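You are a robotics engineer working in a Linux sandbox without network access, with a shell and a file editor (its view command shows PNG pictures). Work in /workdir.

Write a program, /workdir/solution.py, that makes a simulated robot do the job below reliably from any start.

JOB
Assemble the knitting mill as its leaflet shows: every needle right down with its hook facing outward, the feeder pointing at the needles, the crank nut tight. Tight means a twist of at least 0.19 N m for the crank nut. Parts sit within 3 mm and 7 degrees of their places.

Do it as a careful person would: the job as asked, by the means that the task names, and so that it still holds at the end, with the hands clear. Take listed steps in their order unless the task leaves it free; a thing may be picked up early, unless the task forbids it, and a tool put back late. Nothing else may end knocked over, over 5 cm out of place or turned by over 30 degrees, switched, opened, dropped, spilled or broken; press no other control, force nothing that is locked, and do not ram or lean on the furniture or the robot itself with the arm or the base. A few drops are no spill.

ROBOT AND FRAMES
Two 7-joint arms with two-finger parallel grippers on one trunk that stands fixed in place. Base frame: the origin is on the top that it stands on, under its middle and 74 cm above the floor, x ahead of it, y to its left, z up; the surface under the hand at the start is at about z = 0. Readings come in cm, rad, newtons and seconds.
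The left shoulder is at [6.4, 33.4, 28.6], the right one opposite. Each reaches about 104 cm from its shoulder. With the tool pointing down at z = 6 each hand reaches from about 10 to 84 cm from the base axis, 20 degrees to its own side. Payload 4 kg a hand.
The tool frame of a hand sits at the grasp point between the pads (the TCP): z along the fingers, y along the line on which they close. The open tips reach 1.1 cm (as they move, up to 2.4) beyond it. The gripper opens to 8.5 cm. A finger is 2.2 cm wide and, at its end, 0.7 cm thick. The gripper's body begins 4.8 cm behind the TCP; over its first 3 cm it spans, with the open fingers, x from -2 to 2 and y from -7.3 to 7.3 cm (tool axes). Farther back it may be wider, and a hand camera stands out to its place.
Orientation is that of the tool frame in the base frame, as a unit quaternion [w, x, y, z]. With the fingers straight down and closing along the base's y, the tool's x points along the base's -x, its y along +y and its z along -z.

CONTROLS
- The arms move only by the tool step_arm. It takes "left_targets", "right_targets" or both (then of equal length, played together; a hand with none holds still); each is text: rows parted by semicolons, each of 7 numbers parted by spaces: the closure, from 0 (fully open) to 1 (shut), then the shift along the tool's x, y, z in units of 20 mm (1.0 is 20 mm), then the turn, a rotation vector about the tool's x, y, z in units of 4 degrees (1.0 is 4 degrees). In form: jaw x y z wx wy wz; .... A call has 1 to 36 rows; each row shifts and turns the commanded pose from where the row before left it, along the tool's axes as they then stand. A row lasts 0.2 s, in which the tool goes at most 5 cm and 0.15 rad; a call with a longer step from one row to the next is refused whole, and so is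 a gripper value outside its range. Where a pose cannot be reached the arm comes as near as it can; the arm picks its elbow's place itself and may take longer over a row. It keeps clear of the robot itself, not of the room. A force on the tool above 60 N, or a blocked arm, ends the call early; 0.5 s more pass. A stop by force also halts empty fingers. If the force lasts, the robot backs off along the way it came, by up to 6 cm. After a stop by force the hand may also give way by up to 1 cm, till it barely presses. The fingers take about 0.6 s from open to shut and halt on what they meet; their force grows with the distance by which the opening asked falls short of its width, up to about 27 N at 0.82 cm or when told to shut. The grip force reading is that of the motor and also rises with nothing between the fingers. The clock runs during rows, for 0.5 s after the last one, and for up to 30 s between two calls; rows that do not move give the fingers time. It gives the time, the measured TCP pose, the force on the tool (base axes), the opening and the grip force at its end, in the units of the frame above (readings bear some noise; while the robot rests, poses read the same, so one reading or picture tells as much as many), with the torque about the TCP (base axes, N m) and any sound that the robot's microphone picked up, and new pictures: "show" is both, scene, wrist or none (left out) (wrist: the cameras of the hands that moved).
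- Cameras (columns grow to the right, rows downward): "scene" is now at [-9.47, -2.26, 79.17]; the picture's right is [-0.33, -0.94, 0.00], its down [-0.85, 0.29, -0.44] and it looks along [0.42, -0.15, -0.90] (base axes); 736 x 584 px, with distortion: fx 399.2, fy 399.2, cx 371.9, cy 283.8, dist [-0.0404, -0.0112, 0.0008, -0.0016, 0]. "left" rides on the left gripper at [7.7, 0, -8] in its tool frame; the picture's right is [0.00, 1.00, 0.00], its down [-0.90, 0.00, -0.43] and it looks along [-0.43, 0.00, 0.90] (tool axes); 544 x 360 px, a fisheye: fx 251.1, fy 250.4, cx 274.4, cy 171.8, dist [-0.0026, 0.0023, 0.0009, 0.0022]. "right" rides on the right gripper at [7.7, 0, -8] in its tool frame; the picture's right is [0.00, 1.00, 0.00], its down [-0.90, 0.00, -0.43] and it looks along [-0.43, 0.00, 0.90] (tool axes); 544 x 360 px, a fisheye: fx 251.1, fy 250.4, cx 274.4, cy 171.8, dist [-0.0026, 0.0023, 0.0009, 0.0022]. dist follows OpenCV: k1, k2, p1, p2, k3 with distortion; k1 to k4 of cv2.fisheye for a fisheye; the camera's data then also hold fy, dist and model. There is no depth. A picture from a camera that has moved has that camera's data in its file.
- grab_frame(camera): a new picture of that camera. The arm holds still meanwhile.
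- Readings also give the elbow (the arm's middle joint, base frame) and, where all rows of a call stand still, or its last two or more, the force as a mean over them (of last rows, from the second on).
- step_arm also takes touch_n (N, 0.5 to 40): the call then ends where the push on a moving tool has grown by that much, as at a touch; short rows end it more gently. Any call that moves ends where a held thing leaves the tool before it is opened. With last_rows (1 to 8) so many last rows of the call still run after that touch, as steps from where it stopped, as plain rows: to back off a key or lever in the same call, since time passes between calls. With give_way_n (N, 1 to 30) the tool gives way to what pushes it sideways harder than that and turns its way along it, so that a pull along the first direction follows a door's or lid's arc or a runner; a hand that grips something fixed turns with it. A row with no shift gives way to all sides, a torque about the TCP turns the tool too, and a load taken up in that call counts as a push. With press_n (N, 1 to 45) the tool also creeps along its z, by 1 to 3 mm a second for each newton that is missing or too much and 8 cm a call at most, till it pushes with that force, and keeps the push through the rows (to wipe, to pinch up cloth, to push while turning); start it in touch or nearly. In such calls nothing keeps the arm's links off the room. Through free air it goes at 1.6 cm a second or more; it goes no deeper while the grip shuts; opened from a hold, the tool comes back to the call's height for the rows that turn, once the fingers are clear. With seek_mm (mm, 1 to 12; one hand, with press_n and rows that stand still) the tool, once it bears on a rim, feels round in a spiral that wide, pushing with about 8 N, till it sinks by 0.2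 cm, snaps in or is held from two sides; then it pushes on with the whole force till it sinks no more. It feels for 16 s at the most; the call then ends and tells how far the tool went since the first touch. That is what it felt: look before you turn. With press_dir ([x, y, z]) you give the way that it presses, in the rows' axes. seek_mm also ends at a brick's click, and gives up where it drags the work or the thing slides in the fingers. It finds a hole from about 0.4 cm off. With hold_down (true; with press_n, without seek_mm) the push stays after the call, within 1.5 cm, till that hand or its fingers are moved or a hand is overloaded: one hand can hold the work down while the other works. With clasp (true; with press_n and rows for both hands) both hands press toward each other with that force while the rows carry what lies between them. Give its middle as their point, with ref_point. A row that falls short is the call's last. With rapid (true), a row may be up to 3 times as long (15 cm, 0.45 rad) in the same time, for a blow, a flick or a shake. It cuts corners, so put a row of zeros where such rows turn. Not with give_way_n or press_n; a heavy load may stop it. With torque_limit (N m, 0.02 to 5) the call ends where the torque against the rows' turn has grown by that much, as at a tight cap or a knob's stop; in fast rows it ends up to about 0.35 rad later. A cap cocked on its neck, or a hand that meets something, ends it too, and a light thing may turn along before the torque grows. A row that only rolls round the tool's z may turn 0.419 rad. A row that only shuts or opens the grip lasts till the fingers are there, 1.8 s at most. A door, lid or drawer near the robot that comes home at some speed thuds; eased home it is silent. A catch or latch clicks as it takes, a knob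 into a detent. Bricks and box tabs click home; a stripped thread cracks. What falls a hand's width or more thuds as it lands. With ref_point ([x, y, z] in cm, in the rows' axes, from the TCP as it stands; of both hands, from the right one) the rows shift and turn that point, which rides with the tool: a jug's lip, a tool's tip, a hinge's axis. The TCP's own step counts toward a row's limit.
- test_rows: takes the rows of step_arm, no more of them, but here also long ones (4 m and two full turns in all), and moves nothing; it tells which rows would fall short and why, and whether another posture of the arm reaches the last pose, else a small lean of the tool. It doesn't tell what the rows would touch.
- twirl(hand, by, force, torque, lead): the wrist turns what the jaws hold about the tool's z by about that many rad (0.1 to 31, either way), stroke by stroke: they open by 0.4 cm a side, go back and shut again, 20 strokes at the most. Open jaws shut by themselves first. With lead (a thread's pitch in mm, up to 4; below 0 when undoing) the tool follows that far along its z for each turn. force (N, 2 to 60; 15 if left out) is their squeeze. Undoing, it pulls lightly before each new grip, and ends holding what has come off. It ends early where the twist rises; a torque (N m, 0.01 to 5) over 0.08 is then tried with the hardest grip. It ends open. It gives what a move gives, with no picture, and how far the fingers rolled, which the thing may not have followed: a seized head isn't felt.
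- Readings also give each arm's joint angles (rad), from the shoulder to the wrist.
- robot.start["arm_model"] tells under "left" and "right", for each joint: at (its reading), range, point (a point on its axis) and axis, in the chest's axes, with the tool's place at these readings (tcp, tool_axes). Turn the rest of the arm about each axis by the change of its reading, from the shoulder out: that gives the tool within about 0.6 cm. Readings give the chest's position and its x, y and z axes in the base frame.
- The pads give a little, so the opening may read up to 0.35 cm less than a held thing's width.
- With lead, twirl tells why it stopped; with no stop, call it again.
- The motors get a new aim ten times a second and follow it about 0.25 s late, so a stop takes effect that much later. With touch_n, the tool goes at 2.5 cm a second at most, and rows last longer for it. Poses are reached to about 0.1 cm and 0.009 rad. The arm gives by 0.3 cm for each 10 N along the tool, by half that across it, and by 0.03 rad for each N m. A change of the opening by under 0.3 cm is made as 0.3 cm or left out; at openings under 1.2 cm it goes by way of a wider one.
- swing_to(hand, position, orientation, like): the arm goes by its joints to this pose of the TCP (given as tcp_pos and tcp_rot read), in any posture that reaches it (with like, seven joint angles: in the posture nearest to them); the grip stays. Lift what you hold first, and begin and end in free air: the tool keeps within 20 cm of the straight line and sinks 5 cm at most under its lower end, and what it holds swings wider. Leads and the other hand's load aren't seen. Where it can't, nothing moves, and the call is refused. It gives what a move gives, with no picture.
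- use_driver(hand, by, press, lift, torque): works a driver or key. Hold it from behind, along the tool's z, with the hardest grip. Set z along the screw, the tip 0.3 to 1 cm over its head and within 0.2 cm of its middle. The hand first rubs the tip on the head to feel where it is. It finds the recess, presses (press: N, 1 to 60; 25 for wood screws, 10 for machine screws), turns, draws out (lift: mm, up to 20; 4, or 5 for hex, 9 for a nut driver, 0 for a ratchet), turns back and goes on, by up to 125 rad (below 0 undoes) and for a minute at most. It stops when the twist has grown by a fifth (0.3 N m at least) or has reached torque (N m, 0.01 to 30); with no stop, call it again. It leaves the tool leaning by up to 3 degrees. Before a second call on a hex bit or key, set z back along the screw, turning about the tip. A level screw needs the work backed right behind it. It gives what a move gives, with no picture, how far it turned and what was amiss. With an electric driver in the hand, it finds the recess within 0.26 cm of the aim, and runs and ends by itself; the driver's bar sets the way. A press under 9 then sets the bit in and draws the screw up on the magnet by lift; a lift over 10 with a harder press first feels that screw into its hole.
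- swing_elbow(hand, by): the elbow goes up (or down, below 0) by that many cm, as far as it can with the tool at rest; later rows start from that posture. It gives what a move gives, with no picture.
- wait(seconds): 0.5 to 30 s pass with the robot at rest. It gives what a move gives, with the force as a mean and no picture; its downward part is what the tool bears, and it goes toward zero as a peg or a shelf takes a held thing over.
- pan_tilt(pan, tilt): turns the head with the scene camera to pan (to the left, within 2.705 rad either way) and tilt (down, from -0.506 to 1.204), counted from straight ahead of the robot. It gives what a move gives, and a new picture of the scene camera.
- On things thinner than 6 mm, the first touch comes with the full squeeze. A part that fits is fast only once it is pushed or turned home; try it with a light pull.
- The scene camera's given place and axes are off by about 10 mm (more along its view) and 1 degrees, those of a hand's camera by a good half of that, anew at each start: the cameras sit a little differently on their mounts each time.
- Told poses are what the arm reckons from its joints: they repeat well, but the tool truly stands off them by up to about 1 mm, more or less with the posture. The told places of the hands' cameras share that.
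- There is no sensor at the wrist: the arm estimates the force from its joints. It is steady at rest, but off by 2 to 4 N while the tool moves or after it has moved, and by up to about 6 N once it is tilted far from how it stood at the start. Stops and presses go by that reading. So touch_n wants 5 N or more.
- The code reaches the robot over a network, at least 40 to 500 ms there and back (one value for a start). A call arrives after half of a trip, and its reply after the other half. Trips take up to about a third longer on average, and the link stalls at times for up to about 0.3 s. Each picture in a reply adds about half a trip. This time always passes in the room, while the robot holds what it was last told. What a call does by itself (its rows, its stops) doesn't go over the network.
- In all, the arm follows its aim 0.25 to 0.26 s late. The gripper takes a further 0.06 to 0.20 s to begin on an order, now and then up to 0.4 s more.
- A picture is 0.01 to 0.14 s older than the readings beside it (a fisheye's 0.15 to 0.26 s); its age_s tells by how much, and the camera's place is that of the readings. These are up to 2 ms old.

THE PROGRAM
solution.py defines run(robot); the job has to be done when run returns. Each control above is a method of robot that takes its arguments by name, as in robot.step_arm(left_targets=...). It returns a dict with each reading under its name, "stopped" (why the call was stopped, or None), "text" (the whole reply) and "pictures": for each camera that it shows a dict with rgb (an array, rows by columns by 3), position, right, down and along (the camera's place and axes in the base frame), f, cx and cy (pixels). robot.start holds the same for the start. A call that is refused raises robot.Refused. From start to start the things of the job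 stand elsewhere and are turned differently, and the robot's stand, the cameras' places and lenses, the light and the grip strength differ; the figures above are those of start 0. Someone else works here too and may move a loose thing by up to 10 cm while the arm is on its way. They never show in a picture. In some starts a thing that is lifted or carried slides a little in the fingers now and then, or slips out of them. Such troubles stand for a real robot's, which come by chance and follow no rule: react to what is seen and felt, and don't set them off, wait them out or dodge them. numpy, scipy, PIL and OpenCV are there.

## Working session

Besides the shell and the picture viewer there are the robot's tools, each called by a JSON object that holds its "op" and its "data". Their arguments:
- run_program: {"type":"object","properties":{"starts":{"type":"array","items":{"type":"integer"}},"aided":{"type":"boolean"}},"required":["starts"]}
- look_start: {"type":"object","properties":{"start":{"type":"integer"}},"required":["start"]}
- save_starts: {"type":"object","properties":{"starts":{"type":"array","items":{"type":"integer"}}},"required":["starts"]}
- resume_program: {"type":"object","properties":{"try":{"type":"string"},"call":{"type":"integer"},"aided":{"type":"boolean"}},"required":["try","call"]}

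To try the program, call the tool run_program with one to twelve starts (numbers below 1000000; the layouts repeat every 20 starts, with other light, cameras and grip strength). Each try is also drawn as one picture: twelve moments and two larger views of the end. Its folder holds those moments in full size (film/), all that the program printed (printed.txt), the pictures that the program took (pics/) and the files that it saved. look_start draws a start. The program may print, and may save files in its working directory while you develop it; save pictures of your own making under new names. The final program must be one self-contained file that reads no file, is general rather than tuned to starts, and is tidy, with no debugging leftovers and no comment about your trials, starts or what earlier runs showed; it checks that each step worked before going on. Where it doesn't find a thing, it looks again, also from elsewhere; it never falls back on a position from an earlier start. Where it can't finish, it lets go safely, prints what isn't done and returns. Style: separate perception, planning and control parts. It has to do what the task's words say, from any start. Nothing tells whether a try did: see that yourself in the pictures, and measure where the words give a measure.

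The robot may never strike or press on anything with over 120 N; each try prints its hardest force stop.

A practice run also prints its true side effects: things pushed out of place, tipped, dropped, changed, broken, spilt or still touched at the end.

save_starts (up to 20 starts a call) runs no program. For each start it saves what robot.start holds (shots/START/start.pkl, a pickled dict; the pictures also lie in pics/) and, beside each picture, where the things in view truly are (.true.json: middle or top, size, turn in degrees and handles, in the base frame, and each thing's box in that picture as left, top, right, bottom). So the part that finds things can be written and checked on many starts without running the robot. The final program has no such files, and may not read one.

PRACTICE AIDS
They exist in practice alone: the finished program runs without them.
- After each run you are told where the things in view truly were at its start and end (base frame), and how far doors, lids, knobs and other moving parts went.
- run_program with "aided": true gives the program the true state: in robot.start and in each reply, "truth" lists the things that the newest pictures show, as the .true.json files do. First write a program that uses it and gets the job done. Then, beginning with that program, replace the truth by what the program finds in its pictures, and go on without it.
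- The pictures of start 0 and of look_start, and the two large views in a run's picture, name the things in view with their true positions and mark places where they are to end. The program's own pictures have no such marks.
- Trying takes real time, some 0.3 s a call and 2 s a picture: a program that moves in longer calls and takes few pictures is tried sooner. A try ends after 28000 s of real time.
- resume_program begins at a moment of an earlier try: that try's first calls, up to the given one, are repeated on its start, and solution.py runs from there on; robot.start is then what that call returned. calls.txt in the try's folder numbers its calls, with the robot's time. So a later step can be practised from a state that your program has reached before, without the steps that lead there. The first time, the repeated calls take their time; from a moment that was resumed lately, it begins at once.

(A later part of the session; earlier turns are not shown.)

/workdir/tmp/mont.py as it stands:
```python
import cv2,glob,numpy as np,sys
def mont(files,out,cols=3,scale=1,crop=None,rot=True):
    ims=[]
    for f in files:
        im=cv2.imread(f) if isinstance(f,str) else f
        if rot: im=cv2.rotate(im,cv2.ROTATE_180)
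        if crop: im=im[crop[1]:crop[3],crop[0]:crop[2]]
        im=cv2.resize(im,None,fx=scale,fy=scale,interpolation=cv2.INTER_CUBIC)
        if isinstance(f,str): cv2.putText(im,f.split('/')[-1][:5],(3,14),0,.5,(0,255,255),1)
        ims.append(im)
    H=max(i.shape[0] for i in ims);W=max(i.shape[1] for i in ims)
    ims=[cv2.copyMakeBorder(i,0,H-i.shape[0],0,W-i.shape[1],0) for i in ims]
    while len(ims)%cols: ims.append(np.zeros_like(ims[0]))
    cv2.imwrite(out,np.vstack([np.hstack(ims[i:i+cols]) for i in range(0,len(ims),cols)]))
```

```bash
cd /workdir && cat src/d_planning.py src/e_control.py
```

```text
# ======================================================================================
# Planning
# ======================================================================================

Grasp = namedtuple("Grasp", "tool contact width effort")
Plan = namedtuple("Plan", "cost arm grasp seat")
# Zones are the bounds of the room and then the robot's own body, all drawn generously.
Obstacles = namedtuple("Obstacles", "things zones")

TAKING_GAP = 1.2
RELEASING_GAP = 0.62


class Chain:
    """An arm's joints."""

    def __init__(self, model, chest):
        self.rest, self.limits = np.array(model["at"]), np.array(model["range"])
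        self.points = apply(chest, model["point"])
        self.axes = unit(np.array(model["axis"]) @ chest[:3, :3].T)
        self.tool = chest @ from_axes(model["tool_axes"], model["tcp"])
        self.shoulder = self.points[1]

    def forward(self, joints):
        """The tool's pose, and a point on each joint's axis with its direction."""
        rotation, offset, points, axes = np.eye(3), np.zeros(3), [], []
        for point, axis, angle in zip(self.points, self.axes, joints - self.rest):
            points.append(rotation @ point + offset)
            axes.append(rotation @ axis)
            rotation = rotation @ cv2.Rodrigues(angle * axis)[0]
            offset = points[-1] - rotation @ point
        moved = pose(offset)
        moved[:3, :3] = rotation
        return moved @ self.tool, np.array(points), np.array(axes)

    def elbow_up(self, tool):
        """Joint angles with the elbow on top that come roughly to a pose."""
        joints = np.array([0, 0.4, 0, 1.6, 0, 1.14, 0])
        _, points, axes = self.forward(joints)
        now, then = points[5] - points[0], apply(tool, [0, 0, -31]) - points[0]
        joints[0] = np.arctan2(np.cross(now, then)[2], now[:2] @ then[:2]) * axes[0, 2]
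        joints[6] = np.radians(yaw_of(tool @ inverse(self.forward(joints)[0]))) * axes[6, 2]
        return joints

    def solve(self, tool, near=None):
        """Joint angles for a pose: near given ones, else with the elbow on top. None if there are
        none well within the joints' ranges."""
        joints = self.elbow_up(tool) if near is None else np.array(near, float)
        free = [0, 1, 3, 4, 5, 6] if near is None else list(range(7))
        for _ in range(20):
            frame, points, axes = self.forward(joints)
            rotation = cv2.Rodrigues(tool[:3, :3] @ frame[:3, :3].T)[0].ravel()
            error = np.r_[tool[:3, 3] - frame[:3, 3], 30 * rotation]
            if np.abs(error).max() < 0.05:
                joints = wrap(joints, 2 * np.pi)
                return joints if self.spare(joints).min() > 0.05 else None
            slopes = np.c_[np.cross(axes, frame[:3, 3] - points), 30 * axes].T[:, free]
            step = slopes.T @ np.linalg.solve(slopes @ slopes.T + np.eye(6), error)
            joints[free] += step * min(1.0, 0.6 / np.abs(step).max())
        return None

    def spare(self, joints):
        return np.minimum(joints - self.limits[:, 0], self.limits[:, 1] - joints)

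    def forearm(self, joints):
        return link(*self.forward(joints)[1][[3, 5]])

    def bodies(self, joints, opening):
        tool, points, _ = self.forward(joints)
        return [*hand(tool, opening), link(points[1], points[3]), self.forearm(joints)]


def strain(arm, tool, opening, obstacles):
    """How awkward it is to bring the hand straight down to a pose (inf if it can't be done), and
    the joint angles there."""
    joints = arm.chain.solve(tool)
    if joints is None or arm.chain.solve(raised(tool, 8), joints) is None:
        return np.inf, joints
    least = np.inf
    for rise in (0, 2.5, 7):
        tips, wrist = hand(raised(tool, rise), opening)
        least = min(least, room([wrist], obstacles.things), room([tips, wrist], obstacles.zones))
        if least < 0.8 or room([tips], obstacles.things) < 0.06:
            return np.inf, joints
    tightness = np.maximum(1 - arm.chain.spare(joints) / 0.25, 0).sum()
    reach = np.linalg.norm(tool[:2, 3] - arm.chain.shoulder[:2])
    return tightness + max(3 - least, 0) + reach / 30 + max(reach - 55, 0) / 3, joints


def grasps(pinches, leans):
    """The tool's poses in a part's frame that hold it."""
    found = []
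    for grip, flip, lean in product(pinches, (0, 180), leans):
        contact = grip.frame @ turn(z=flip) @ turn(y=lean)
        bite = (grip.bite - 1.1 * abs(np.sin(np.radians(lean)))) / np.cos(np.radians(lean))
        tool = contact @ shift(z=bite - tip_reach(grip.width))
        found.append(Grasp(tool, contact, grip.width, grip.effort + abs(lean) / 8))
    return found


def best_plan(body, seats, options):
    """The easiest way to take a body to one of the seats. Each option is an arm with a grasp, the
    cost of choosing them and what is in that arm's way."""
    best = Plan(np.inf, None, None, None)
    order = sorted(range(len(seats)), key=lambda index: angle_between(body.place, seats[index]))
    for effort, arm, grasp, obstacles in sorted(options, key=lambda option: option[0]):
        if effort + 1.5 >= best.cost:
            break
        around = Obstacles([*obstacles.things, body], obstacles.zones)
        cost, before = strain(arm, body.place @ grasp.tool, grasp.width + TAKING_GAP, around)
        for index in order:
            if effort + cost + 0.8 + angle_between(body.place, seats[index]) / 150 >= best.cost:
                break
            more, after = strain(arm, seats[index] @ grasp.tool, grasp.width + RELEASING_GAP, obstacles)
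            if more < np.inf:
                total = effort + cost + more + np.abs(after - before).max() / 2.6
                best = min(best, Plan(total, arm, grasp, index), key=lambda plan: plan.cost)
    return best if best.arm else None


def carried(tool, opening, load):
    return hand(tool, opening) + ([Body(load.part, tool @ load.place)] if load else [])


def crossing(arm, target, obstacles):
    """The poses above the hand and above the target between which the joints can swing freely,
    and the joint angles at the second; None if there is no such height."""
    now = carried(arm.aim, arm.opening, arm.load)
    margins = [1.2] * len(obstacles.things) + [min(1.2, room(now, [zone]) - 0.5)
                                               for zone in obstacles.zones]

    def free(joints):
        bodies = carried(arm.chain.forward(joints)[0], arm.opening, arm.load)
        return (all(room(bodies, [obstacle]) > margin
                    for obstacle, margin in zip(obstacles.things + obstacles.zones, margins))
                and room([arm.chain.forearm(joints)], obstacles.zones[:1]) > -1)

    heights = np.arange(arm.aim[2, 3] + 1, 37, 1) if arm.load else range(12, 37, 3)
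    for band in [(height, np.inf) for height in (0, *heights)] + [(21, 21)]:
        ends = [raised(end, np.clip(end[2, 3], *band) - end[2, 3]) for end in (arm.aim, target)]
        first, last = arm.chain.solve(ends[0], arm.joints), arm.chain.solve(ends[1])
        first = arm.joints if first is None and distance(ends[0], arm.aim) < 0.1 else first
        if first is None or last is None:
            continue
        path = list(np.linspace(first, last, 3 + int(np.abs(last - first).max() / 0.06)))
        if all(map(free, path[::4] + path[2::4] + path[1::2])):
            return *ends, last
    return None


def stairs(arm, target, obstacles):
    """Poses on a load's way to a target, each the last that it reaches without being lifted."""
    last = arm.chain.solve(target)
    stops, before = [arm.aim], arm.aim
    for joints in [] if last is None else np.linspace(arm.joints, last, 30):
        tool = arm.chain.forward(joints)[0]
        tool[2, 3] = before[2, 3]
        while room(carried(tool, arm.opening, arm.load), obstacles.things) < 1.7:
            tool = raised(tool, 0.5)
        if tool[2, 3] > before[2, 3] and np.linalg.norm((before - stops[-1])[:2, 3]) > 4:
            stops.append(before)
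        before = tool
    return stops[1:]


def looking_at(point, yaw, away):
    """The tool's pose, pointing down, whose camera has a point in clear view from so far away."""
    return pose(point, yaw) @ DOWN @ shift(0.26 * away - 7.7, 0, 8 - 0.97 * away)


def vantage(arm, point, away, obstacles):
    """A pose from which the arm can look at a point, with the least turn of its joints."""
    choices = []
    for yaw in range(0, 360, 45):
        tool = looking_at(point, yaw, away)
        joints = arm.chain.solve(tool)
        if joints is not None and room(hand(tool, arm.opening), obstacles.things + obstacles.zones) > 2:
            choices.append((np.abs(joints - arm.joints).max(), yaw, tool))
    return min(choices)[2] if choices else None


def circuit(arm, point, away, obstacles):
    """Three poses, a quarter turn apart, from which the arm can look at a point."""
    stations = {}
    for yaw in range(0, 360, 30):
        tool = looking_at(point, yaw, away)
        joints = arm.chain.solve(tool)
        if joints is not None and room(hand(tool, arm.opening), obstacles.things + obstacles.zones) > 2:
            stations[yaw] = tool, joints
    choices = []
    for first, way in product(stations, (90, -90)):
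        yaws = [(first + index * way) % 360 for index in range(3)]
        if all(yaw in stations for yaw in yaws):
            path = [arm.joints] + [stations[yaw][1] for yaw in yaws]
            choices.append((np.abs(np.diff(path, axis=0)).max(1).sum(), yaws))
    return [stations[yaw][0] for yaw in min(choices)[1]] if choices else []


def hover(arm, goal, host, focus, clearance, obstacles):
    """The pose near a goal from which the camera sees enough of the host, around a focus, past
    the held part. It lies at least the clearance above the goal."""
    marks = apply(host.place, host.part.edges(apply(inverse(host.place), focus + 20 * UP), 0.25)[0])
    marks = marks[np.argsort(np.linalg.norm(marks - focus, axis=1))[:150]]
    backward = unit(-goal[:3, 0] * [1, 1, 0])
    choices = []
    for back, rise in product((0, 2.5, 5, 8), (0, 2, 5)):
        tool = pose(back * backward) @ raised(goal, clearance + rise)
        bodies = carried(tool, arm.opening, arm.load)
        if back and (room(bodies, obstacles.things + obstacles.zones) < 0.6
                     or arm.chain.solve(tool) is None):
            continue
        eye = (tool @ arm.mount)[:3, 3]
        open_view = unhidden(marks, eye, obstacles.things)
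        share = unhidden(marks[open_view], eye, bodies[::2], 0.1).sum() / max(open_view.sum(), 1)
        choices.append((10 * max(0.7 - share, 0) + (back + rise) / 10, back, rise, tool))
    return min(choices)[3]


# ======================================================================================
# Control
# ======================================================================================

OPENINGS = (0, 0.85, 1.31, 1.73, 2.53, 3.4, 4.23, 5.91, 8.5)
CLOSURES = (1, 0.9, 0.85, 0.8, 0.7, 0.6, 0.5, 0.3, 0)
GIVE = 0.03  # cm for each newton along the tool


class Setback(Exception):
    """Something went wrong that another try may mend."""


class Arm:
    """One arm. Rows are steps from the commanded pose, so that pose is kept here as the aim."""

    def __init__(self, robot, side):
        start = robot.start
        self.robot, self.side, self.reading = robot, side, start
        chest = from_axes(start["chest axes"], start["chest position"])
        self.chain = Chain(start["arm_model"][side], chest)
        self.told_mount = inverse(self.chain.tool) @ told_camera(start["pictures"][side])
        self.mount, self.gains = self.told_mount, 1.0
        self.aim = self.measured
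        self.closure = np.interp(self.opening, OPENINGS, CLOSURES)
        self.load, self.contact, self.width = None, None, 0.0

    def read(self, name):
        return np.array(self.reading[f"{self.side}_{name}"], float)

    @property
    def measured(self):
        frame = pose(self.read("tcp_pos"))
        frame[:3, :3] = Rotation.from_quat(np.roll(self.read("tcp_rot"), -1)).as_matrix()
        return frame

    @property
    def joints(self):
        return self.read("joint angles")

    @property
    def opening(self):
        return max(float(self.read("opening")), 0.0)

    def look(self):
        picture = self.robot.grab_frame(camera=self.side)["pictures"][self.side]
        tool = told_camera(picture) @ inverse(self.told_mount)
        tool[:3, 3] = self.read("tcp_pos")
        return View(picture, tool @ self.mount, hand(tool, self.opening)[0], self.gains)

    def call(self, method, **arguments):
        """Runs a control, and notices when the load is gone. Returns why it stopped, if it did."""
        try:
            self.reading = method(**arguments)
        except self.robot.Refused as refusal:
            raise Setback(f"the {self.side} arm refused a move: {refusal}") from None
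        stopped = self.reading["stopped"] or ""
        if self.load and ("left the tool" in stopped or self.opening < self.width - 0.4):
            name, self.load, self.aim = self.load.part.name, None, self.measured
            raise Setback(f"the {name} slipped out of the fingers")
        return stopped

    def play(self, steps, **options):
        rows = [[self.closure, *step[:3] / 2, *step[3:] / 4] for step in steps]
        text = "; ".join(" ".join(f"{value:.5f}" for value in row) for row in rows)
        return self.call(self.robot.step_arm, **{f"{self.side}_targets": text}, **options)

    def follow(self, target, stride, **options):
        """Goes straight toward a pose. Returns whether a touch ended it."""
        start, change = self.aim, untwist(inverse(self.aim) @ target)
        count = 1 + int(max(np.linalg.norm(change[:3]) / stride, np.linalg.norm(change[3:]) / 6))
        path = [start @ twist(change * share) for share in np.linspace(0, 1, count + 1)]
        steps = [untwist(inverse(a) @ b) for a, b in zip(path, path[1:])] + [np.zeros(6)]
        for first in range(0, len(steps), 36):
            stopped = self.play(steps[first:first + 36], **options)
            if "as much as was asked" in stopped:
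                gone = untwist(inverse(start) @ self.measured)[:3]
                self.aim = start @ twist(change * (gone @ change[:3]) / (change[:3] @ change[:3] + 1e-9))
                return True
            if stopped:
                self.aim = self.measured
                if "left the tool" in stopped:
                    return self.follow(target, stride, **options)
                raise Setback(f"the {self.side} arm {stopped}")
        self.aim = target
        return False

    def move(self, target):
        """Goes straight through free air. A miss shows that the aim was not what it was taken for."""
        for _ in range(2):
            if distance(self.aim, target) < 0.02 and angle_between(self.aim, target) < 0.2:
                return
            self.follow(target, 2.0 if self.load else 3.0)
            miss = self.measured[:3, 3] - target[:3, 3]
            self.aim = pose(np.where(np.abs(miss) > 0.14, miss, 0)) @ target
            if angle_between(self.measured, target) > 1.2:
                self.aim = self.measured
            elif distance(self.aim, target) < 0.4:
                return
        raise Setback(f"the {self.side} arm fell short of a pose")

    def feel(self, target, stride=0.5, force=8):
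        """Goes slowly toward a pose. Returns whether it met something on the way."""
        return self.follow(target, stride, touch_n=force)

    def swing(self, target, joints):
        quaternion = np.roll(Rotation.from_matrix(target[:3, :3]).as_quat(), 1)
        stopped = self.call(self.robot.swing_to, hand=self.side, position=target[:3, 3].tolist(),
                            orientation=quaternion.tolist(), like=joints.tolist())
        self.aim = target
        if stopped or distance(self.measured, target) > 0.5:
            self.aim = self.measured
            raise Setback(f"the {self.side} arm did not finish a swing: {stopped}")

    def raise_elbow(self):
        self.call(self.robot.swing_elbow, hand=self.side, by=12)

    def press(self, force, depth):
        """Sinks straight down, by about this depth, until it pushes with the force."""
        for _ in range(3):
            before = self.measured[2, 3]
            self.push(force, 5 + int(4 * depth))
            if self.read("force")[2] > force - 4 or before - self.measured[2, 3] < 0.1:
                return
            depth = 1

    def push(self, force, rows, **options):
        stopped = self.play([np.zeros(6)] * rows, press_n=force,
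                            press_dir=(-self.aim[2, :3]).tolist(), **options)
        basis = self.measured if stopped else self.aim
        self.aim = raised(basis, self.measured[2, 3] - GIVE * self.read("force")[2] - basis[2, 3])

    def seek(self):
        """Feels round on a rim for the hole."""
        self.push(10, 4, seek_mm=3)

    def open_to(self, width):
        self.load = None
        self.closure = np.interp(width, OPENINGS, CLOSURES)
        if abs(self.opening - width) > 0.2:
            self.play([np.zeros(6)])

    def take(self, part, place, grasp):
        """Shuts the fingers on a part. The load and the pads' contact are kept in the tool frame."""
        self.closure = 1.0
        self.play([np.zeros(6)])
        if not -0.35 < self.opening - grasp.width < 0.45:
            self.open_to(max(grasp.width + TAKING_GAP, self.opening + RELEASING_GAP))
            raise Setback(f"the fingers did not close on the {part.name}")
        miss = twist(untwist(inverse(self.measured) @ place @ grasp.tool) * [1, 0, 1, 0, 1, 0])
        self.load, self.width = Body(part, miss @ inverse(grasp.tool)), self.opening
        self.contact = self.load.place @ grasp.contact

    def level(self, z):
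        """Points the tool straight down at a height, without rolling it."""
        self.move(pose((*self.aim[:2, 3], z), yaw_of(self.aim @ DOWN)) @ DOWN)

    def screw(self, torque, lead):
        """Turns what is between the fingers clockwise for a while. Returns the twist that ended
        it: the one asked for, or that at which the fingers slipped, else 0."""
        stopped = self.call(self.robot.twirl, hand=self.side, by=9, torque=torque, lead=lead)
        self.aim, self.closure = self.measured, np.interp(self.opening, OPENINGS, CLOSURES)
        if "nothing" in stopped:
            raise Setback("the fingers lost the nut")
        slipped = re.search(r"about ([\d.]+) N m", stopped)
        return torque if "torque asked" in stopped else float(slipped[1]) if slipped else 0.0
```

```bash
cd /workdir && cat src/f_cell.py src/g_task.py
```

```text
# The corners, from the base, of the space in which an empty hand can turn about freely.
FREE_AIR = np.array([(-20, -44, 20), (9, 60, 22)])


class Cell:
    """Both arms in the room: one works while the other waits beside the board."""

    def __init__(self, robot):
        self.robot, self.scene = robot, Scene()
        self.arms = [Arm(robot, side) for side in ("left", "right")]

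    def other(self, arm):
        return self.arms[arm is self.arms[0]]

    def working(self):
        return max(self.arms, key=lambda arm: distance(arm.aim, self.berth(arm)))

    def berth(self, arm):
        side = 1 if arm.side == "left" else -1
        return pose(apply(self.scene.base, (6, 49 * side, 21)), 180) @ DOWN

    def obstacles(self, arm, *without, parked=False):
        other = self.other(arm)
        joints = other.chain.solve(self.berth(other)) if parked else other.joints
        zones = [Body(BOUNDS, self.scene.base), Body(TRUNK, np.eye(4))]
        return Obstacles(self.scene.bodies(*without), zones + other.chain.bodies(joints, other.opening))

    def cross(self, arm, target):
        """Goes up and across to above a pose. Returns whether there was a free way."""
        route = crossing(arm, target, self.obstacles(arm))
        if route:
            start, end, joints = route
            arm.move(start)
            if distance(start, end) > 10 or np.abs(joints - arm.joints).max() > 0.4:
                arm.swing(end, joints)
            arm.move(end)
        return bool(route)

    def travel(self, arm, target):
        """Goes up, across and down to a pose. A part that would land on its feet is kept low,
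        so that it cannot fall far."""
        if arm.load and arm.load.part not in RODS:
            for stop in stairs(arm, target, self.obstacles(arm)):
                self.cross(arm, stop)
        if not self.cross(arm, target):
            raise Setback(f"the {arm.side} arm has no free way")
        if arm.aim[2, 3] - target[2, 3] > 1:
            arm.move(raised(target, min(arm.aim[2, 3] - target[2, 3], 5)))
            if arm.feel(target):
                raise Setback(f"the {arm.side} hand met something on its way down")
        arm.move(target)

    def withdraw(self, arm):
        """Brings the elbow up, and the hand away from the side wall and from under the shelf."""
        arm.raise_elbow()
        target = arm.aim.copy()
        target[:3, 3] = np.clip(target[:3, 3], *(self.scene.base[:3, 3] + FREE_AIR))
        arm.move(target)

    def park(self, arm):
        if distance(arm.aim, self.berth(arm)) > 3:
            self.travel(arm, self.berth(arm))

    def engage(self, arm):
        self.park(self.other(arm))

    def look_at(self, arm, point, away):
        tool = vantage(arm, point, away, self.obstacles(arm))
        if tool is None:
            raise Setback(f"the {arm.side} arm cannot get a view")
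        self.travel(arm, tool)
        return arm.look()


# ======================================================================================
# The job
# ======================================================================================

# Seats are given in the host's frame. So far above its seat a part meets its guide (entry), and is
# surely inside it (caught).
Step = namedtuple("Step", "part host seats entry caught")
NEEDLES = [f"needle {number}" for number in range(1, 13)]
LOOSE = (RACK, CYLINDER, RING, CRANK, FEEDER, NUT, MAST_IN_HOLDER)
STORES = {NEEDLE: RACK, MAST: MAST_IN_HOLDER}
LEANS = (0, -10, 10, -20, 20, -30, 30)
NUT_PITCH = 1.0  # mm
NUT_TORQUE, NUT_TIGHT = 0.3, 0.22  # N m: what is aimed at, and what will do
TRIES = 4
# The head's pans and tilts, and points in the base's frame for the hands, to look for a thing.
GLANCES = [(0, 1.1), (0.4, 1.0), (-0.4, 1.0), (0, 0.8)]
LOOKOUTS = [(x, y, -3) for x in (6, -10) for y in (-30, -12, 8, 28)]
# Offsets in the tool's axes for further tries at a narrow hole.
NUDGES = [(0, 0), (0, 0), (0.12, 0), (-0.12, 0), (0, 0.08), (0, -0.08),
          (0.26, 0), (-0.26, 0), (0.4, 0), (-0.4, 0)]


def turned(position, step):
    return [pose(position, yaw) for yaw in range(0, 360, step)]


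STEPS = [Step(RING, BASE, turned((0, 0, 0), 30), 0.42, 0.25),
         Step(CYLINDER, BASE, turned((0, 0, 0.6), 90), 1.85, 1.0),
         Step(CRANK, BASE, [pose((*SHAFT, 0.84), 180)], 2.55, 0.6),
         Step(NUT, CRANK, turned((0, 0, 1.66), 30), 0.85, 0.4),
         *[Step(NEEDLE, CYLINDER, SLOTS, 3.5, 2.0)] * len(SLOTS),
         Step(MAST, BASE, turned((*SOCKET, 0), 90), 1.8, 1.0),
         Step(FEEDER, MAST, turned((0, 0, 8.5), 90), 1.3, 0.7)]


class Workshop(Cell):
    """Keeps track of where the things are."""

    def __init__(self, robot):
        super().__init__(robot)
        self.taken = set()

    def head_views(self):
        """Pictures from the head as it stands, and then turned in other ways."""
        for glance in (None, *GLANCES):
            reply = (self.robot.pan_tilt(pan=glance[0], tilt=glance[1]) if glance
                     else self.robot.grab_frame(camera="scene"))
            yield View(reply["pictures"]["scene"], told_camera(reply["pictures"]["scene"]))

    def find_base(self):
        """Finds the base roughly. The cameras' places are off mostly along their views."""
        for view in chain(self.head_views(), map(Arm.look, self.arms)):
            found = find(view, BASE, self.scene)
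            if found and found[0].quality > 0.55:
                place, along = found[0].place, view.camera[:3, 2]
                return pose(along * (BOARD_TOP + BASE_HEIGHT - place[2, 3]) / along[2]) @ place
        raise Setback("the mill's base is nowhere to be seen")

    def calibrate(self, arm):
        """Finds how the camera sits on the hand by looking at the base from three sides."""
        views = []
        for tool in circuit(arm, apply(self.scene.base, BASE.middle), 24, self.obstacles(arm)):
            self.travel(arm, tool)
            views.append(arm.look())
        fits = [sight_base(view, self.scene.base) for view in views]
        if len(fits) < 3 or min(found.quality for found in fits) < 0.45:
            raise Setback(f"the {arm.side} camera cannot make out the base")
        sightings = [found.place for found in fits]
        mount, self.scene.base, misfit = camera_mount(views, sightings, arm.mount)
        if misfit > 5:
            raise Setback(f"the {arm.side} camera's views do not agree")
        arm.mount, arm.gains = mount, white_balance(views, self.scene.base)
        for view in views:
            view.camera, view.gains = view.tool @ mount, arm.gains
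        return views

    def survey(self):
        self.scene.things = {UNSEEN.name: Body(UNSEEN, self.scene.base)}
        for arm in self.arms:
            self.withdraw(arm)
        views = []
        for arm, side in zip(self.arms[::-1], (-1, 1)):
            self.engage(arm)
            views += self.calibrate(arm)
            views.append(self.look_at(arm, apply(self.scene.base, (3, 17 * side, -3)), 38))
        del self.scene.things[UNSEEN.name]
        for part in [part for part in LOOSE if not self.spot(views, part, part.name)]:
            self.locate(part, part.name)

    def register(self, name, part, place):
        """Notes a thing's place. The rack and the holder bring along the rods that are in them."""
        if part is RACK:
            place = place @ turn(z=180 * round(yaw_of(inverse(self.scene.base) @ place) / 180))
            name = RACK.name
            for needle, hole in zip(NEEDLES, RACK_HOLES):
                if needle not in self.taken:
                    self.scene.note(needle, NEEDLE, place @ hole)
        elif part is MAST_IN_HOLDER:
            self.scene.note(MAST.name, MAST, place)
            name, part = HOLDER.name, HOLDER
        self.scene.note(name, part, place)

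    def forget(self, name):
        """Drops a thing from the scene; a rod that was not yet taken goes with its whole store."""
        names = [name]
        if name not in self.taken and name in (*NEEDLES, MAST.name):
            names = [RACK.name, *(set(NEEDLES) - self.taken)] if name in NEEDLES else [name, HOLDER.name]
        for each in names:
            self.scene.things.pop(each, None)

    def spot(self, views, part, name):
        """Notes the part's best place in the views. Returns whether it is in any."""
        found = max((each for view in views for each in find(view, part, self.scene, name in self.taken)),
                    key=merit, default=None)
        if found is None or merit(found) < (0.72 if part is RACK else 0.45):
            return False
        self.register(name, part, found.place if leans(found.place)
                      else self.scene.settled(part, found.place))
        return True

    def leads(self, part):
        """Where to look for a missing part: under the hand that is out, wherever the head sees its
        colour, and then all over the board."""
        here = np.r_[self.working().aim[:2, 3], BOARD_TOP]
        yield here
        self.park(self.working())
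        points = []
        for view in self.head_views():
            view.gains = white_balance([view], self.scene.base)
            for guess in guesses(view, part, self.scene):
                point = apply(guess, part.middle)
                if all(np.linalg.norm(point - other) > 8 for other in points):
                    points.append(point)
        for group in (points, apply(self.scene.base, LOOKOUTS)):
            yield from sorted(group, key=lambda point: np.linalg.norm(point - here))[:8]

    def locate(self, part, name):
        if name not in self.taken:
            part = STORES.get(part, part)
        for point in self.leads(part):
            able = [arm for arm in self.arms
                    if vantage(arm, point, 28, self.obstacles(arm, parked=True)) is not None]
            if able:
                arm = min(able, key=lambda arm: np.linalg.norm(arm.aim[:3, 3] - point))
                self.engage(arm)
                if self.spot([self.look_at(arm, point, 28)], part, name):
                    return
        raise Setback(f"the {part.name} is nowhere to be seen")

    def measure_source(self, view, name):
        """Measures a part that is about to be taken. Returns how far it is from where it was."""
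        part, before = self.scene[name]
        store = None if name in self.taken else STORES.get(part)
        if store is RACK:
            found = track(view, self.scene, RACK.name, 0.8, focus=before[:3, 3])
            place = found.place @ RACK_HOLES[NEEDLES.index(name)]
            needle = fit(view, part, place, self.scene.screens(name), FIRM)
            found = found._replace(quality=(found.quality + needle.quality) / 2)
        elif store is MAST_IN_HOLDER:
            others = self.scene.screens(name, HOLDER.name)
            found = fit(view, store, search(view, store, [before], others, 0.8)[0], others, FLAT)
        else:
            found = refit(view, self.scene, name, before)
            if found.quality < 0.6:
                elsewhere = find(view, part, self.scene, name in self.taken)
                found = max([found, *(refit(view, self.scene, name, other.place)
                                      for other in elsewhere[:3])], key=merit)
        if found.quality < 0.45:
            self.forget(name)
            raise Setback(f"the {name} is not where it was")
        self.register(name, store or part, found.place)
        after = self.scene[name].place
        return distance(before, after) + angle_between(before, after) / 15


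class Assembly(Workshop):
    def __init__(self, robot):
        super().__init__(robot)
        self.fitted, self.nut_tight = {}, False
        self.current, self.choice, self.mishaps = None, None, Counter()

    def free_seats(self, step):
        host = self.scene[step.host.name].place
        if step.host is MAST:
            inward = self.scene.base[:3, 3] - host[:3, 3]
            return [max(step.seats, key=lambda seat: (host @ seat)[:3, 0] @ inward)]
        return [seat for seat in step.seats
                if not any(seat is taken for taken in self.fitted.values())]

    def interim(self, name, part):
        """A step that puts a part out of the way: a rod into its store, anything else where the
        board is clear."""
        if part is NEEDLE:
            return Step(part, RACK, [RACK_HOLES[NEEDLES.index(name)]], 1.95, 1.0)
        if part is MAST:
            return Step(part, HOLDER, turned((0, 0, 0), 90), 1.8, 1.0)
        others = self.scene.screens(name)
        seats = [seat for x, y in product(range(-8, 13, 5), range(-37, 32, 6))
                 for seat in turned((x, y, -BASE_HEIGHT), 90)]
        rooms = [room([Body(part, self.scene.base @ seat)], others) for seat in seats]
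        clear = [seat for seat, free in zip(seats, rooms) if free > 0.9 * max(rooms)]
        return Step(part, BOARD, clear, 0, 0.5)

    def next_name(self, step):
        """A needle that has gone astray comes first. Then come those nearest to a shoulder, while
        the cylinder is still open."""
        def rank(name):
            if name in self.taken or name not in self.scene.things:
                return 0
            return min(np.linalg.norm(self.scene[name].place[:2, 3] - arm.chain.shoulder[:2])
                       for arm in self.arms)

        if step.part is not NEEDLE:
            return step.part.name
        return min((name for name in NEEDLES if name not in self.fitted), key=rank)

    def plan_leg(self, name, leg, choices):
        """Changing hands, and grasps that have gone wrong before, cost extra."""
        seats, host = self.free_seats(leg), self.scene[leg.host.name].place
        options = []
        for arm in self.arms:
            obstacles = self.obstacles(arm, name, parked=True)
            change = 0.0 if arm is self.working() else 0.7
            options += [(grasp.effort + change + 1.5 * self.mishaps[name, arm, grasp.tool.tobytes()],
                         arm, grasp, obstacles) for grasp in choices]
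        plan = best_plan(self.scene[name], [host @ seat for seat in seats], options)
        return plan and (plan.arm, plan.grasp, leg, seats[plan.seat])

    def plan(self, name, step):
        """The arm, grasp, leg and seat for a part's next trip. Where no grasp serves both the
        part's place and its seat, that is a trip to an interim place."""
        part = step.part
        usual = grasps(part.pinches, (0,) if part is NUT else LEANS)
        spare = grasps([*part.pinches, *part.spare], LEANS)
        if not upright(self.scene[name].place):
            usual, spare = [], grasps(part.righting, (0,))
        plan = (self.plan_leg(name, step, usual)
                or self.plan_leg(name, self.interim(name, part), spare))
        if plan is None:
            raise Setback(f"neither hand can take the {name}")
        return plan

    def fetch(self, name, step):
        """Takes a part. It is looked at from above and again between the open fingers."""
        for _ in range(5):
            arm, grasp, leg, seat = self.plan(name, step)
            self.choice = name, arm, grasp.tool.tobytes()
            self.engage(arm)
            self.travel(arm, raised(self.scene[name].place @ grasp.tool, 6))
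            arm.open_to(grasp.width + TAKING_GAP)
            if self.measure_source(arm.look(), name) > 1.0:
                continue
            tool = self.scene[name].place @ grasp.tool
            arm.move(raised(tool, 4))
            if not arm.feel(tool) and self.measure_source(arm.look(), name) < 0.5:
                arm.take(*self.scene[name], grasp)
                self.taken.add(name)
                self.forget(name)
                return arm, leg, seat
            arm.move(raised(tool, 6))
        raise Setback(f"the fingers do not get round the {name}")

    def sight(self, arm, step, seat):
        """Measures the load and its host in one picture. Returns the tool's pose at the seat."""
        view, host = arm.look(), step.host.name
        found = held(view, arm.load, arm.contact)
        if found.quality < 0.3:
            raise Setback(f"the {step.part.name} cannot be made out in the fingers")
        arm.load = Body(step.part, inverse(view.tool) @ found.place)
        focus = (self.scene[host].place @ seat)[:3, 3]
        measured = track(view, self.scene, host, 0.5, [Body(step.part, found.place)], focus)
        if measured.quality < 0.35:
            raise Setback(f"the {host} is not where it was")
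        self.register(host, step.host, measured.place)
        return self.goal(arm, step, seat)

    def goal(self, arm, step, seat):
        return self.scene[step.host.name].place @ seat @ inverse(arm.load.place)

    def insert(self, arm, step, seat):
        """Lowers the load into its seat. A rod would pivot in the fingers if it were rubbed round
        on the rim, so it is lifted and set down anew instead."""
        host = self.scene[step.host.name]
        focus = (host.place @ seat)[:3, 3] + step.entry * UP
        self.travel(arm, hover(arm, self.goal(arm, step, seat), host, focus, step.entry + 1.3,
                               self.obstacles(arm)))
        for nudge in NUDGES if step.part in RODS else NUDGES[:3]:
            goal = self.sight(arm, step, seat)
            start = pose(goal[:3, :2] @ nudge) @ raised(goal, step.entry + 0.8)
            if np.linalg.norm(start[:2, 3] - arm.aim[:2, 3]) > 0.8:
                arm.move(raised(start, max(arm.aim[2, 3] - start[2, 3], 0)))
            arm.move(start)
            arm.press(10, step.entry + 0.8)
            short = arm.measured[2, 3] - goal[2, 3]
            if short > step.caught and step.part not in RODS:
                arm.seek()
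                short = arm.measured[2, 3] - goal[2, 3]
            if 0.25 < short < step.entry - 0.3:
                arm.press(20, short)
                short = arm.measured[2, 3] - goal[2, 3]
            if short < step.caught:
                return
            if short > step.entry - 0.3:
                rim = raised(arm.measured @ arm.load.place, step.entry - short)
                arm.load = Body(step.part, inverse(arm.measured) @ rim)
            arm.move(raised(goal, max(short, step.entry) + 1.3))
        raise Setback(f"the {step.part.name} will not go in")

    def deliver(self, arm, name, step, seat):
        """Brings the load to a seat and lets go of it there."""
        if step.host is BOARD:
            self.travel(arm, raised(self.goal(arm, step, seat), 2))
            arm.press(6, 2)
        else:
            self.insert(arm, step, seat)
        arm.open_to(arm.width + RELEASING_GAP)
        self.scene.note(name, step.part, self.scene[step.host.name].place @ seat)
        if step.host in (RACK, HOLDER):
            self.taken.remove(name)
        arm.move(raised(arm.aim, 6))

    def inspect(self, arm, name):
        """Checks that a part sits in its place, if need be with a second look from elsewhere."""
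        part, place = self.scene[name]
        if not (seated(arm.look(), self.scene, name)
                or seated(self.look_at(arm, apply(place, part.middle), 26), self.scene, name)):
            self.forget(name)
            raise Setback(f"the {name} does not sit in its place")

    def mount(self, step):
        name = self.current = self.next_name(step)
        for _ in range(3):
            if name not in self.scene.things:
                self.locate(step.part, name)
            arm, leg, seat = self.fetch(name, step)
            self.deliver(arm, name, leg, seat)
            if leg is step:
                self.inspect(arm, name)
                self.fitted[name] = seat
                return
        raise Setback(f"the {name} cannot be taken in a way that suits its seat")

    def tighten(self):
        """Screws the nut down with the hand that is above it. The fingertips are brought back to
        just above the crank between the rounds."""
        arm, grip = self.working(), NUT.pinches[0]
        if not self.nut_tight:
            crank = self.scene[CRANK.name].place
            height = crank[2, 3] + CRANK.solids[0].top + 0.35 + tip_reach(grip.width)
            tool = pose((*crank[:2, 3], height), yaw_of(arm.aim @ DOWN)) @ DOWN
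            arm.open_to(grip.width + TAKING_GAP)
            arm.move(raised(tool, 3))
            if arm.feel(tool):
                raise Setback("the fingers do not get round the crank nut")
            for _ in range(10):
                arm.level(height)
                self.nut_tight = arm.screw(NUT_TORQUE, NUT_PITCH) >= NUT_TIGHT
                if self.nut_tight:
                    break
            else:
                raise Setback("the crank nut does not become tight")
        arm.move(raised(arm.aim, 6))

    def stow(self, arm):
        """Puts the load down in the nearest place out of the way that the arm can manage."""
        leg, obstacles = self.interim(self.current, arm.load.part), self.obstacles(arm)
        costs = [strain(arm, goal, arm.width + RELEASING_GAP, obstacles)[0] + distance(arm.aim, goal) / 15
                 for goal in (self.goal(arm, leg, seat) for seat in leg.seats)]
        if min(costs) == np.inf:
            raise Setback(f"there is no place for the {self.current}")
        self.deliver(arm, self.current, leg, leg.seats[np.argmin(costs)])

    def recover(self):
        """Frees the working hand and lifts it clear."""
        arm = self.working()
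        self.mishaps[self.choice] += 1
        if arm.load:
            self.stow(arm)
        elif arm.closure == 1:
            arm.open_to(arm.width + RELEASING_GAP)
        arm.move(raised(arm.aim, max(BOARD_TOP + 17 - arm.aim[2, 3], 0)))

    def persist(self, action, *arguments):
        for attempt in range(1, TRIES + 1):
            try:
                if attempt > 1:
                    self.recover()
                return action(*arguments)
            except Setback as setback:
                if attempt == TRIES:
                    raise
                print(f"Trying again: {setback}.")

    def build(self):
        self.scene.base = self.find_base()
        self.persist(self.survey)
        for step in STEPS[len(self.fitted):]:
            self.persist(self.mount, step)
            if step.part is NUT:
                self.persist(self.tighten)

    def let_go(self, arm):
        """Lowers the load until it rests on something, and opens."""
        if arm.load:
            arm.feel(raised(arm.aim, -arm.aim[2, 3]))
            arm.open_to(arm.width + RELEASING_GAP)
            arm.move(raised(arm.aim, 8))

    def retire(self):
        """Empties both hands and takes them clear of the mill."""
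        if self.scene.base is None:
            return
        arm = self.working()
        for action in (self.stow, self.let_go):
            with suppress(Setback):
                if arm.load:
                    action(arm)
        with suppress(Setback):
            self.persist(self.park, arm)

    def left_to_do(self):
        missing = Counter(step.part.name for step in STEPS[len(self.fitted):])
        jobs = [f"fit {count} x {name}" for name, count in missing.items()]
        return jobs + ([] if self.nut_tight else ["tighten the crank nut"])


def run(robot):
    assembly = Assembly(robot)
    try:
        assembly.build()
        print("The knitting mill is assembled.")
    except Setback as setback:
        print(f"Stopped because {setback}. Not done: {', '.join(assembly.left_to_do())}.")
    assembly.retire()
```

```bash
cd /workdir && cat tmp/debug_addon.py && cat tmp/dev.py && cat tmp/ed.py && cat lg && ls runs && ls runs/022_start160 | head -20 && ls runs/022_start160/pics | wc -l
```

```text
# ---------------------------------------------------------------- development only
import pickle as _pk, base64 as _b64, time as _time, traceback as _tb
_RESUME = None
_STOP_AFTER = 99
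_LOG = []; _FITS = []; _CK = {}
_S = {'call': 0, 'pic': 0, 'depth': 0, 'time': 0.0}
def _show(p): return '(%.2f %.2f %.2f y%.1f t%.1f)' % (*p[:3, 3], yaw_of(p), tilt_of(p))
def _v(v, n=2): return '[' + ' '.join(f'{x:.{n}f}' for x in v) + ']'
def _log(s): _LOG.append(f"{_S['call']:4d} {_S['time']:6.1f} {s}")
class _Proxy:
    def __init__(s, r): s._r = r; s.start = r.start; s.Refused = r.Refused
    def __getattr__(s, name):
        f = getattr(s._r, name)
        def g(**k):
            try: r = f(**k)
            except s._r.Refused as e:
                _S['call'] += 1; _log(f'   . {name} REFUSED {e}'); raise
            _S['call'] += 1; _S['time'] = r.get('time', _S['time'])
            side = k.get('hand') or k.get('camera') or ('left' if 'left_targets' in k else 'right')
            if name in ('grab_frame', 'pan_tilt'): _S['pic'] += 1; _log(f"   . pic {_S['pic']} {side if name == 'grab_frame' else 'scene'}")
            else:
                o = {a: b for a, b in k.items() if a in ('touch_n', 'press_n', 'seek_mm', 'by', 'torque')}
                snd = [l for l in r['text'].split('\n') if 'sound' in l.lower() or 'microphone' in l.lower() or 'rolled' in l]
                _log(f"   . {name[:5]} {side[0]} {o or ''} {_v(r[side+'_tcp_pos'])} F{_v(r[side+'_force'],0)} op{r[side+'_opening']} {(r['stopped'] or '')[:70]} {snd or ''}")
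            return r
        return g
def _body(b): return (b.part.name if b.part is not MAST_IN_HOLDER else 'MIH', b.place)
_PARTS = {p.name: p for p in list(globals().values()) if isinstance(p, Part) and p is not MAST_IN_HOLDER}; _PARTS['MIH'] = MAST_IN_HOLDER
_View_init = View.__init__
def _vi(s, *a, **k): _View_init(s, *a, **k); s.index = _S['pic']
View.__init__ = _vi
_look = Arm.look
def _lk(s):
    v = _look(s); job = _S['job']
    _FITS.append(dict(kind='view', pic=v.index, call=_S['call'], side=s.side, camera=v.camera, gains=s.gains, tool=v.tool, opening=s.opening, base=job.scene.base,
                      things={n: _body(b) for n, b in job.scene.things.items()}, load=_body(s.load) if s.load else None, contact=s.contact))
    return v
Arm.look = _lk
def _wrap_fit(name):
    f = globals()[name]
    def g(view, *a, **k):
        _S['depth'] += 1; t = _time.process_time()
        try: r = f(view, *a, **k)
        finally: _S['depth'] -= 1
        if _S['depth'] == 0:
            if name == 'track': part, guess = a[0][a[1]]
            elif name == 'refit': part, guess = a[0][a[1]].part, a[2]
            elif name == 'sight_base': part, guess = BASE, a[0]
            elif name == 'held': part, guess = a[0].part, view.tool @ a[0].place
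            elif name == 'fit': part, guess = a[0], a[1]
            else: part, guess = a[0], None
            for x in (r if isinstance(r, list) else [r]):
                d = ''
                if guess is not None:
                    ax = view.tool @ a[1] if name == 'held' else pose(guess[:3, 3])
                    d = 'd' + _v(untwist(inverse(ax) @ x.place @ inverse(guess) @ ax))
                _log(f' {name} p{view.index} {part.name} q{x.quality:.2f} n{x.count} {_show(x.place)} {d} {_time.process_time()-t:.1f}s')
                _FITS.append(dict(kind=name, pic=view.index, part=_body(Body(part, x.place))[0], place=x.place, guess=guess, q=x.quality))
            if isinstance(r, list) and not r and view.index > 8: _log(f' {name} p{view.index} {part.name} none')
        return r
    globals()[name] = g
for _n in _WRAPPED if '_WRAPPED' in globals() else ('fit', 'track', 'held', 'find', 'refit', 'sight_base', 'find_fallen'):
    if _n in globals(): _wrap_fit(_n)
_cm = camera_mount
def camera_mount(v, s, m):
    r = _cm(v, s, m); _log(f' mount d{_v(untwist(inverse(m) @ r[0]))} base {_show(r[1])} misfit {r[2]:.1f}'); return r
_plan = Assembly.plan
def _pl(s, name, step, *a, **k):
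    t = _time.process_time(); r = _plan(s, name, step, *a, **k); tool = s.scene[name].place @ r[1].tool
    _log(f'plan {name} {r[0].side} w{r[1].width} lean{180-tilt_of(tool):.0f} at {_v(tool[:3,3],1)} cam{_v(tool[:2,0],1)} to {r[2].host.name} {_v(r[3][:2,3],0)} seat{yaw_of(r[3]):.0f} {_time.process_time()-t:.1f}s'); return r
Assembly.plan = _pl
_SB = Setback.__init__
def _sb(s, *a): _SB(s, *a); _log(f'SETBACK {a[0]}')
Setback.__init__ = _sb
def _state(job):
    seats = {n: [(i, j) for i, st in enumerate(STEPS) for j, x in enumerate(st.seats) if x is seat][0] for n, seat in job.fitted.items()}
    return dict(S={k: _S[k] for k in ('call', 'pic', 'time')}, base=job.scene.base, things={n: _body(b) for n, b in job.scene.things.items()}, fitted=seats, taken=set(job.taken), tight=job.nut_tight, current=job.current,
                start=_S['start'], arms=[dict(mount=a.mount, gains=a.gains, aim=a.aim, closure=a.closure, width=a.width, contact=a.contact, load=_body(a.load) if a.load else None) for a in job.arms])
_mount = Assembly.mount
class _Stop(BaseException): pass
def _mt(s, step):
    _CK[_S['call']] = _state(s); _log(f'== CHECKPOINT step {len(s.fitted)} {step.part.name}')
    if len(s.fitted) >= _STOP_AFTER: raise _Stop()
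    return _mount(s, step)
Assembly.mount = _mt
_rec = Assembly.recover
def _rc(s, *a):
    _CK[_S['call']] = _state(s); _log('== CHECKPOINT recover'); return _rec(s, *a)
Assembly.recover = _rc
_init = Assembly.__init__
def _in(s, robot):
    _S['job'] = s; now = robot.start
    if _RESUME:
        st = _pk.loads(_b64.b64decode(_RESUME)); robot.start = st['start']
    _S['start'] = {k: v for k, v in robot.start.items() if k != 'pictures'}
    _S['start']['pictures'] = {c: {k: v for k, v in p.items() if k != 'rgb'} for c, p in robot.start['pictures'].items()}
    _init(s, robot)
    if _RESUME:
        _S.update(st['S']); s.scene.base = st['base']; s.scene.things = {n: Body(_PARTS[p], x) for n, (p, x) in st['things'].items()}
        s.fitted = {n: STEPS[i].seats[j] for n, (i, j) in st['fitted'].items()}
        for a, d in zip(s.arms, st['arms']):
            a.__dict__.update(d); a.reading = now
            if a.load: a.load = Body(_PARTS[a.load[0]], a.load[1])
        s.survey = lambda: None; s.find_base = lambda: s.scene.base; s.taken = st.get('taken', set(s.fitted)); s.nut_tight = st.get('tight', len(s.fitted) > 3); s.current = st.get('current')
Assembly.__init__ = _in
_run = run
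def run(robot):
    t = _time.time()
    try: _run(_Proxy(robot))
    except _Stop: pass
    except Exception: e = _tb.format_exc(); _log(e); print(e[-120:])
    finally:
        _CK[_S['call']] = _state(_S['job'])
        _log(f'END wall {_time.time()-t:.0f}s cpu {_time.process_time():.0f}s')
        open('log.txt', 'w').write('\n'.join(_LOG) + '\n'); _pk.dump(dict(fits=_FITS, ck=_CK), open('debug.pkl', 'wb'))
        print(_LOG[-1], 'fitted', len(_S['job'].fitted), 'setbacks', sum('SETBACK' in l for l in _LOG))
import sys,glob,json,pickle,time
sys.path.insert(0,'/workdir/tmp')
for _f in sorted(glob.glob('/workdir/src/[a-z]_*.py')): exec(compile(open(_f).read(),_f,'exec'))
from mont import mont
np.set_printoptions(precision=2,suppress=True,linewidth=160)
MOUNT=from_axes([[0,1,0],[-.9026,0,-.4305],[-.4305,0,.9026]],[7.7,0,-8])
PARTS={p.name:p for p in list(globals().values()) if isinstance(p,Part) and p is not MAST_IN_HOLDER}; PARTS['MIH']=MAST_IN_HOLDER
def load_pic(f):
    c=json.load(open(f.replace('.png','.json'))); c['rgb']=cv2.imread(f)[...,::-1]; return c
def load_view(f,corr=np.eye(4),opening=8.5):
    c=load_pic(f); cam=told_camera(c)
    return View(c,cam@corr,hand(cam@inverse(MOUNT),opening)[0] if c['model']=='fisheye' else None)
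class Run:
    def __init__(s,r):
        s.dir=glob.glob(f'/workdir/runs/{r}*')[0]; d=pickle.load(open(s.dir+'/debug.pkl','rb')); s.fits,s.ck=d['fits'],d['ck']
        s.views={v['pic']:v for v in s.fits if v['kind']=='view'}
        s.files=sorted(f for f in glob.glob(s.dir+'/pics/*.png') if not f.split('/')[-1].startswith('000_'))
    def file(s,pic):
        v=s.views[pic]
        for f in s.files:
            if v['side'] in f.split('/')[-1]:
                c=json.load(open(f.replace('.png','.json')))
                if abs(np.linalg.norm(np.array(c['position'])-v['tool'][:3,3])-11.1)<.4 and np.linalg.norm(np.array(c['position'])-(v['tool']@MOUNT)[:3,3])<.2:
                    yield f
    def view(s,pic):
        v=s.views[pic]; k=sorted(s.views).index(pic); hand_files=[f for f in s.files if 'scene' not in f.split('/')[-1]]
        f=hand_files[k-len(s.views)]
        return View(load_pic(f),v['camera'],hand(v['tool'],v['opening'])[0],v.get('gains',1.))
    def scene(s,pic):
        v=s.views[pic]; sc=Scene(); sc.base=v['base']; sc.things={n:Body(PARTS[p],x) for n,(p,x) in v['things'].items()}; return sc
    def load(s,pic):
        v=s.views[pic]; return Body(PARTS[v['load'][0]],v['load'][1]),v['contact']
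    def draw(s,pic,zoom=2,box=None):
        view=s.view(pic); sc=s.scene(pic); last={}
        for f in s.fits:
            if f['kind']!='view' and f['pic']==pic: last[f['part']]=f
        items=[]
        for n,f in last.items():
            o=[b for b in sc.screens() if b.part is not UNSEEN and not (b.part.name==PARTS[n].name and distance(b.place,f['place'])<2)]+[Body(PARTS[m],g['place']) for m,g in last.items() if g['kind']=='held' and m!=n]
            items.append((PARTS[n],f['place'],[] if f['kind']=='held' else o))
        im=overlay(view,items,zoom)
        if box: im=im[box[1]*zoom:box[3]*zoom,box[0]*zoom:box[2]*zoom].copy()
        cv2.putText(im,str(pic),(3,14),0,.5,(0,255,255),1); return im
def overlay(view,items,zoom=2,box=None):
    im=cv2.resize(np.ascontiguousarray(view.picture['rgb'][...,::-1]),None,fx=zoom,fy=zoom,interpolation=cv2.INTER_CUBIC); allp=[]
    for part,place,others in items:
        l,a=view.edges(part,place,others)
        if not len(l): continue
        p,n=view.normals(place,l,a); o=view.edge_offsets(p,n,1.5); allp.append(p)
        for u,e in zip(p,o): cv2.circle(im,tuple(np.round((u+.5)*zoom-.5).astype(int)),1,(0,255,0) if abs(e)<.7 else (0,0,255) if np.isfinite(e) else (255,0,255),-1)
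    if box and allp:
        p=np.vstack(allp); c=(p.min(0)+p.max(0))/2*zoom
        im=cv2.getRectSubPix(im,(box,box),tuple(np.round(c)+.5))
    return im
def show(p): return '(%.2f %.2f %.2f yaw %.1f tilt %.1f)'%(*p[:3,3],yaw_of(p),tilt_of(p))
def truth(s):
    T={}
    for c in ('scene','left','right'):
        for t in json.load(open(f'/workdir/shots/{s}/pics/000_{c}.true.json'))['things']: T.setdefault(t['name'],t)
    m=T['feeder mast']['centre']; T['disc']=np.array([m[0]-13.9,m[1]-3,4.3]); return T
def zoomed(r,pic,point,rad=40,z=6,draw=True,g=.7):
    v=r.view(pic); c=np.round(v.project(np.array([point]))[0]).astype(int); c=np.clip(c,rad,[544-rad,360-rad])
    box=(c[0]-rad,c[1]-rad,c[0]+rad,c[1]+rad)
    if draw: im=r.draw(pic,z,box)
    else: im=cv2.resize(np.ascontiguousarray(v.picture['rgb'][box[1]:box[3],box[0]:box[2],::-1]),None,fx=z,fy=z,interpolation=cv2.INTER_CUBIC)
    return (255*(im/255.)**g).astype(np.uint8)
def sub(p,*pairs):
    s=open(p).read()
    for a,b in pairs:
        assert a in s,(p,a); s=s.replace(a,b)
    open(p,'w').write(s)
def between(p,a,b,new):
    s=open(p).read(); i=s.index(a); j=s.index(b,i) if b else len(s); open(p,'w').write(s[:i]+new+s[j:])
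A,B,C,D,E,F,G=[__import__('glob').glob('/workdir/src/%s_*.py'%k)[0] for k in 'abcdefg']
#!/bin/bash
# lg RUN [from to] [all]
f=$(ls -d /workdir/runs/$1*)/log.txt
awk -v a=${2:-0} -v b=${3:-99999} '$1 ~ /^[0-9]+$/ && $1>=a && $1<=b' $f | { if [ -z "$4" ]; then grep -v '   \. '; else grep -v '   \. pic'; fi; } | sed -E 's/^ *([0-9]+) +[0-9.]+ +/\1 /; s/ 0\.[0-9]s$//; s/-0\.00/0/g; s/ 0\.00/ 0/g; s/\[0\.00/[0/; s/([ [-])0\./\1./g; s/needle cylinder/cyl/; s/stopped by a touch: the push grew by as much as was asked/TOUCH/' | cut -c1-${W:-150}
002_start2
003_start2
004_start2
005_start2
006_start2
007_start2
008_start2
009_start2
010_start2
011_start2
012_start2
013_start2
014_start0
015_start0
016_start15
017_start100
017_start101
017_start105
017_start115
018_start120
018_start121
018_start123
018_start135
019_start140
019_start141
019_start143
019_start145
019_start152
020_start141
021_start123
021_start141
021_start145
022_start160
022_start161
022_start164
022_start166
022_start167
022_start168
022_start169
022_start171
calls.txt
debug.pkl
film
film.png
log.txt
pics
printed.txt
solution.py
174
```

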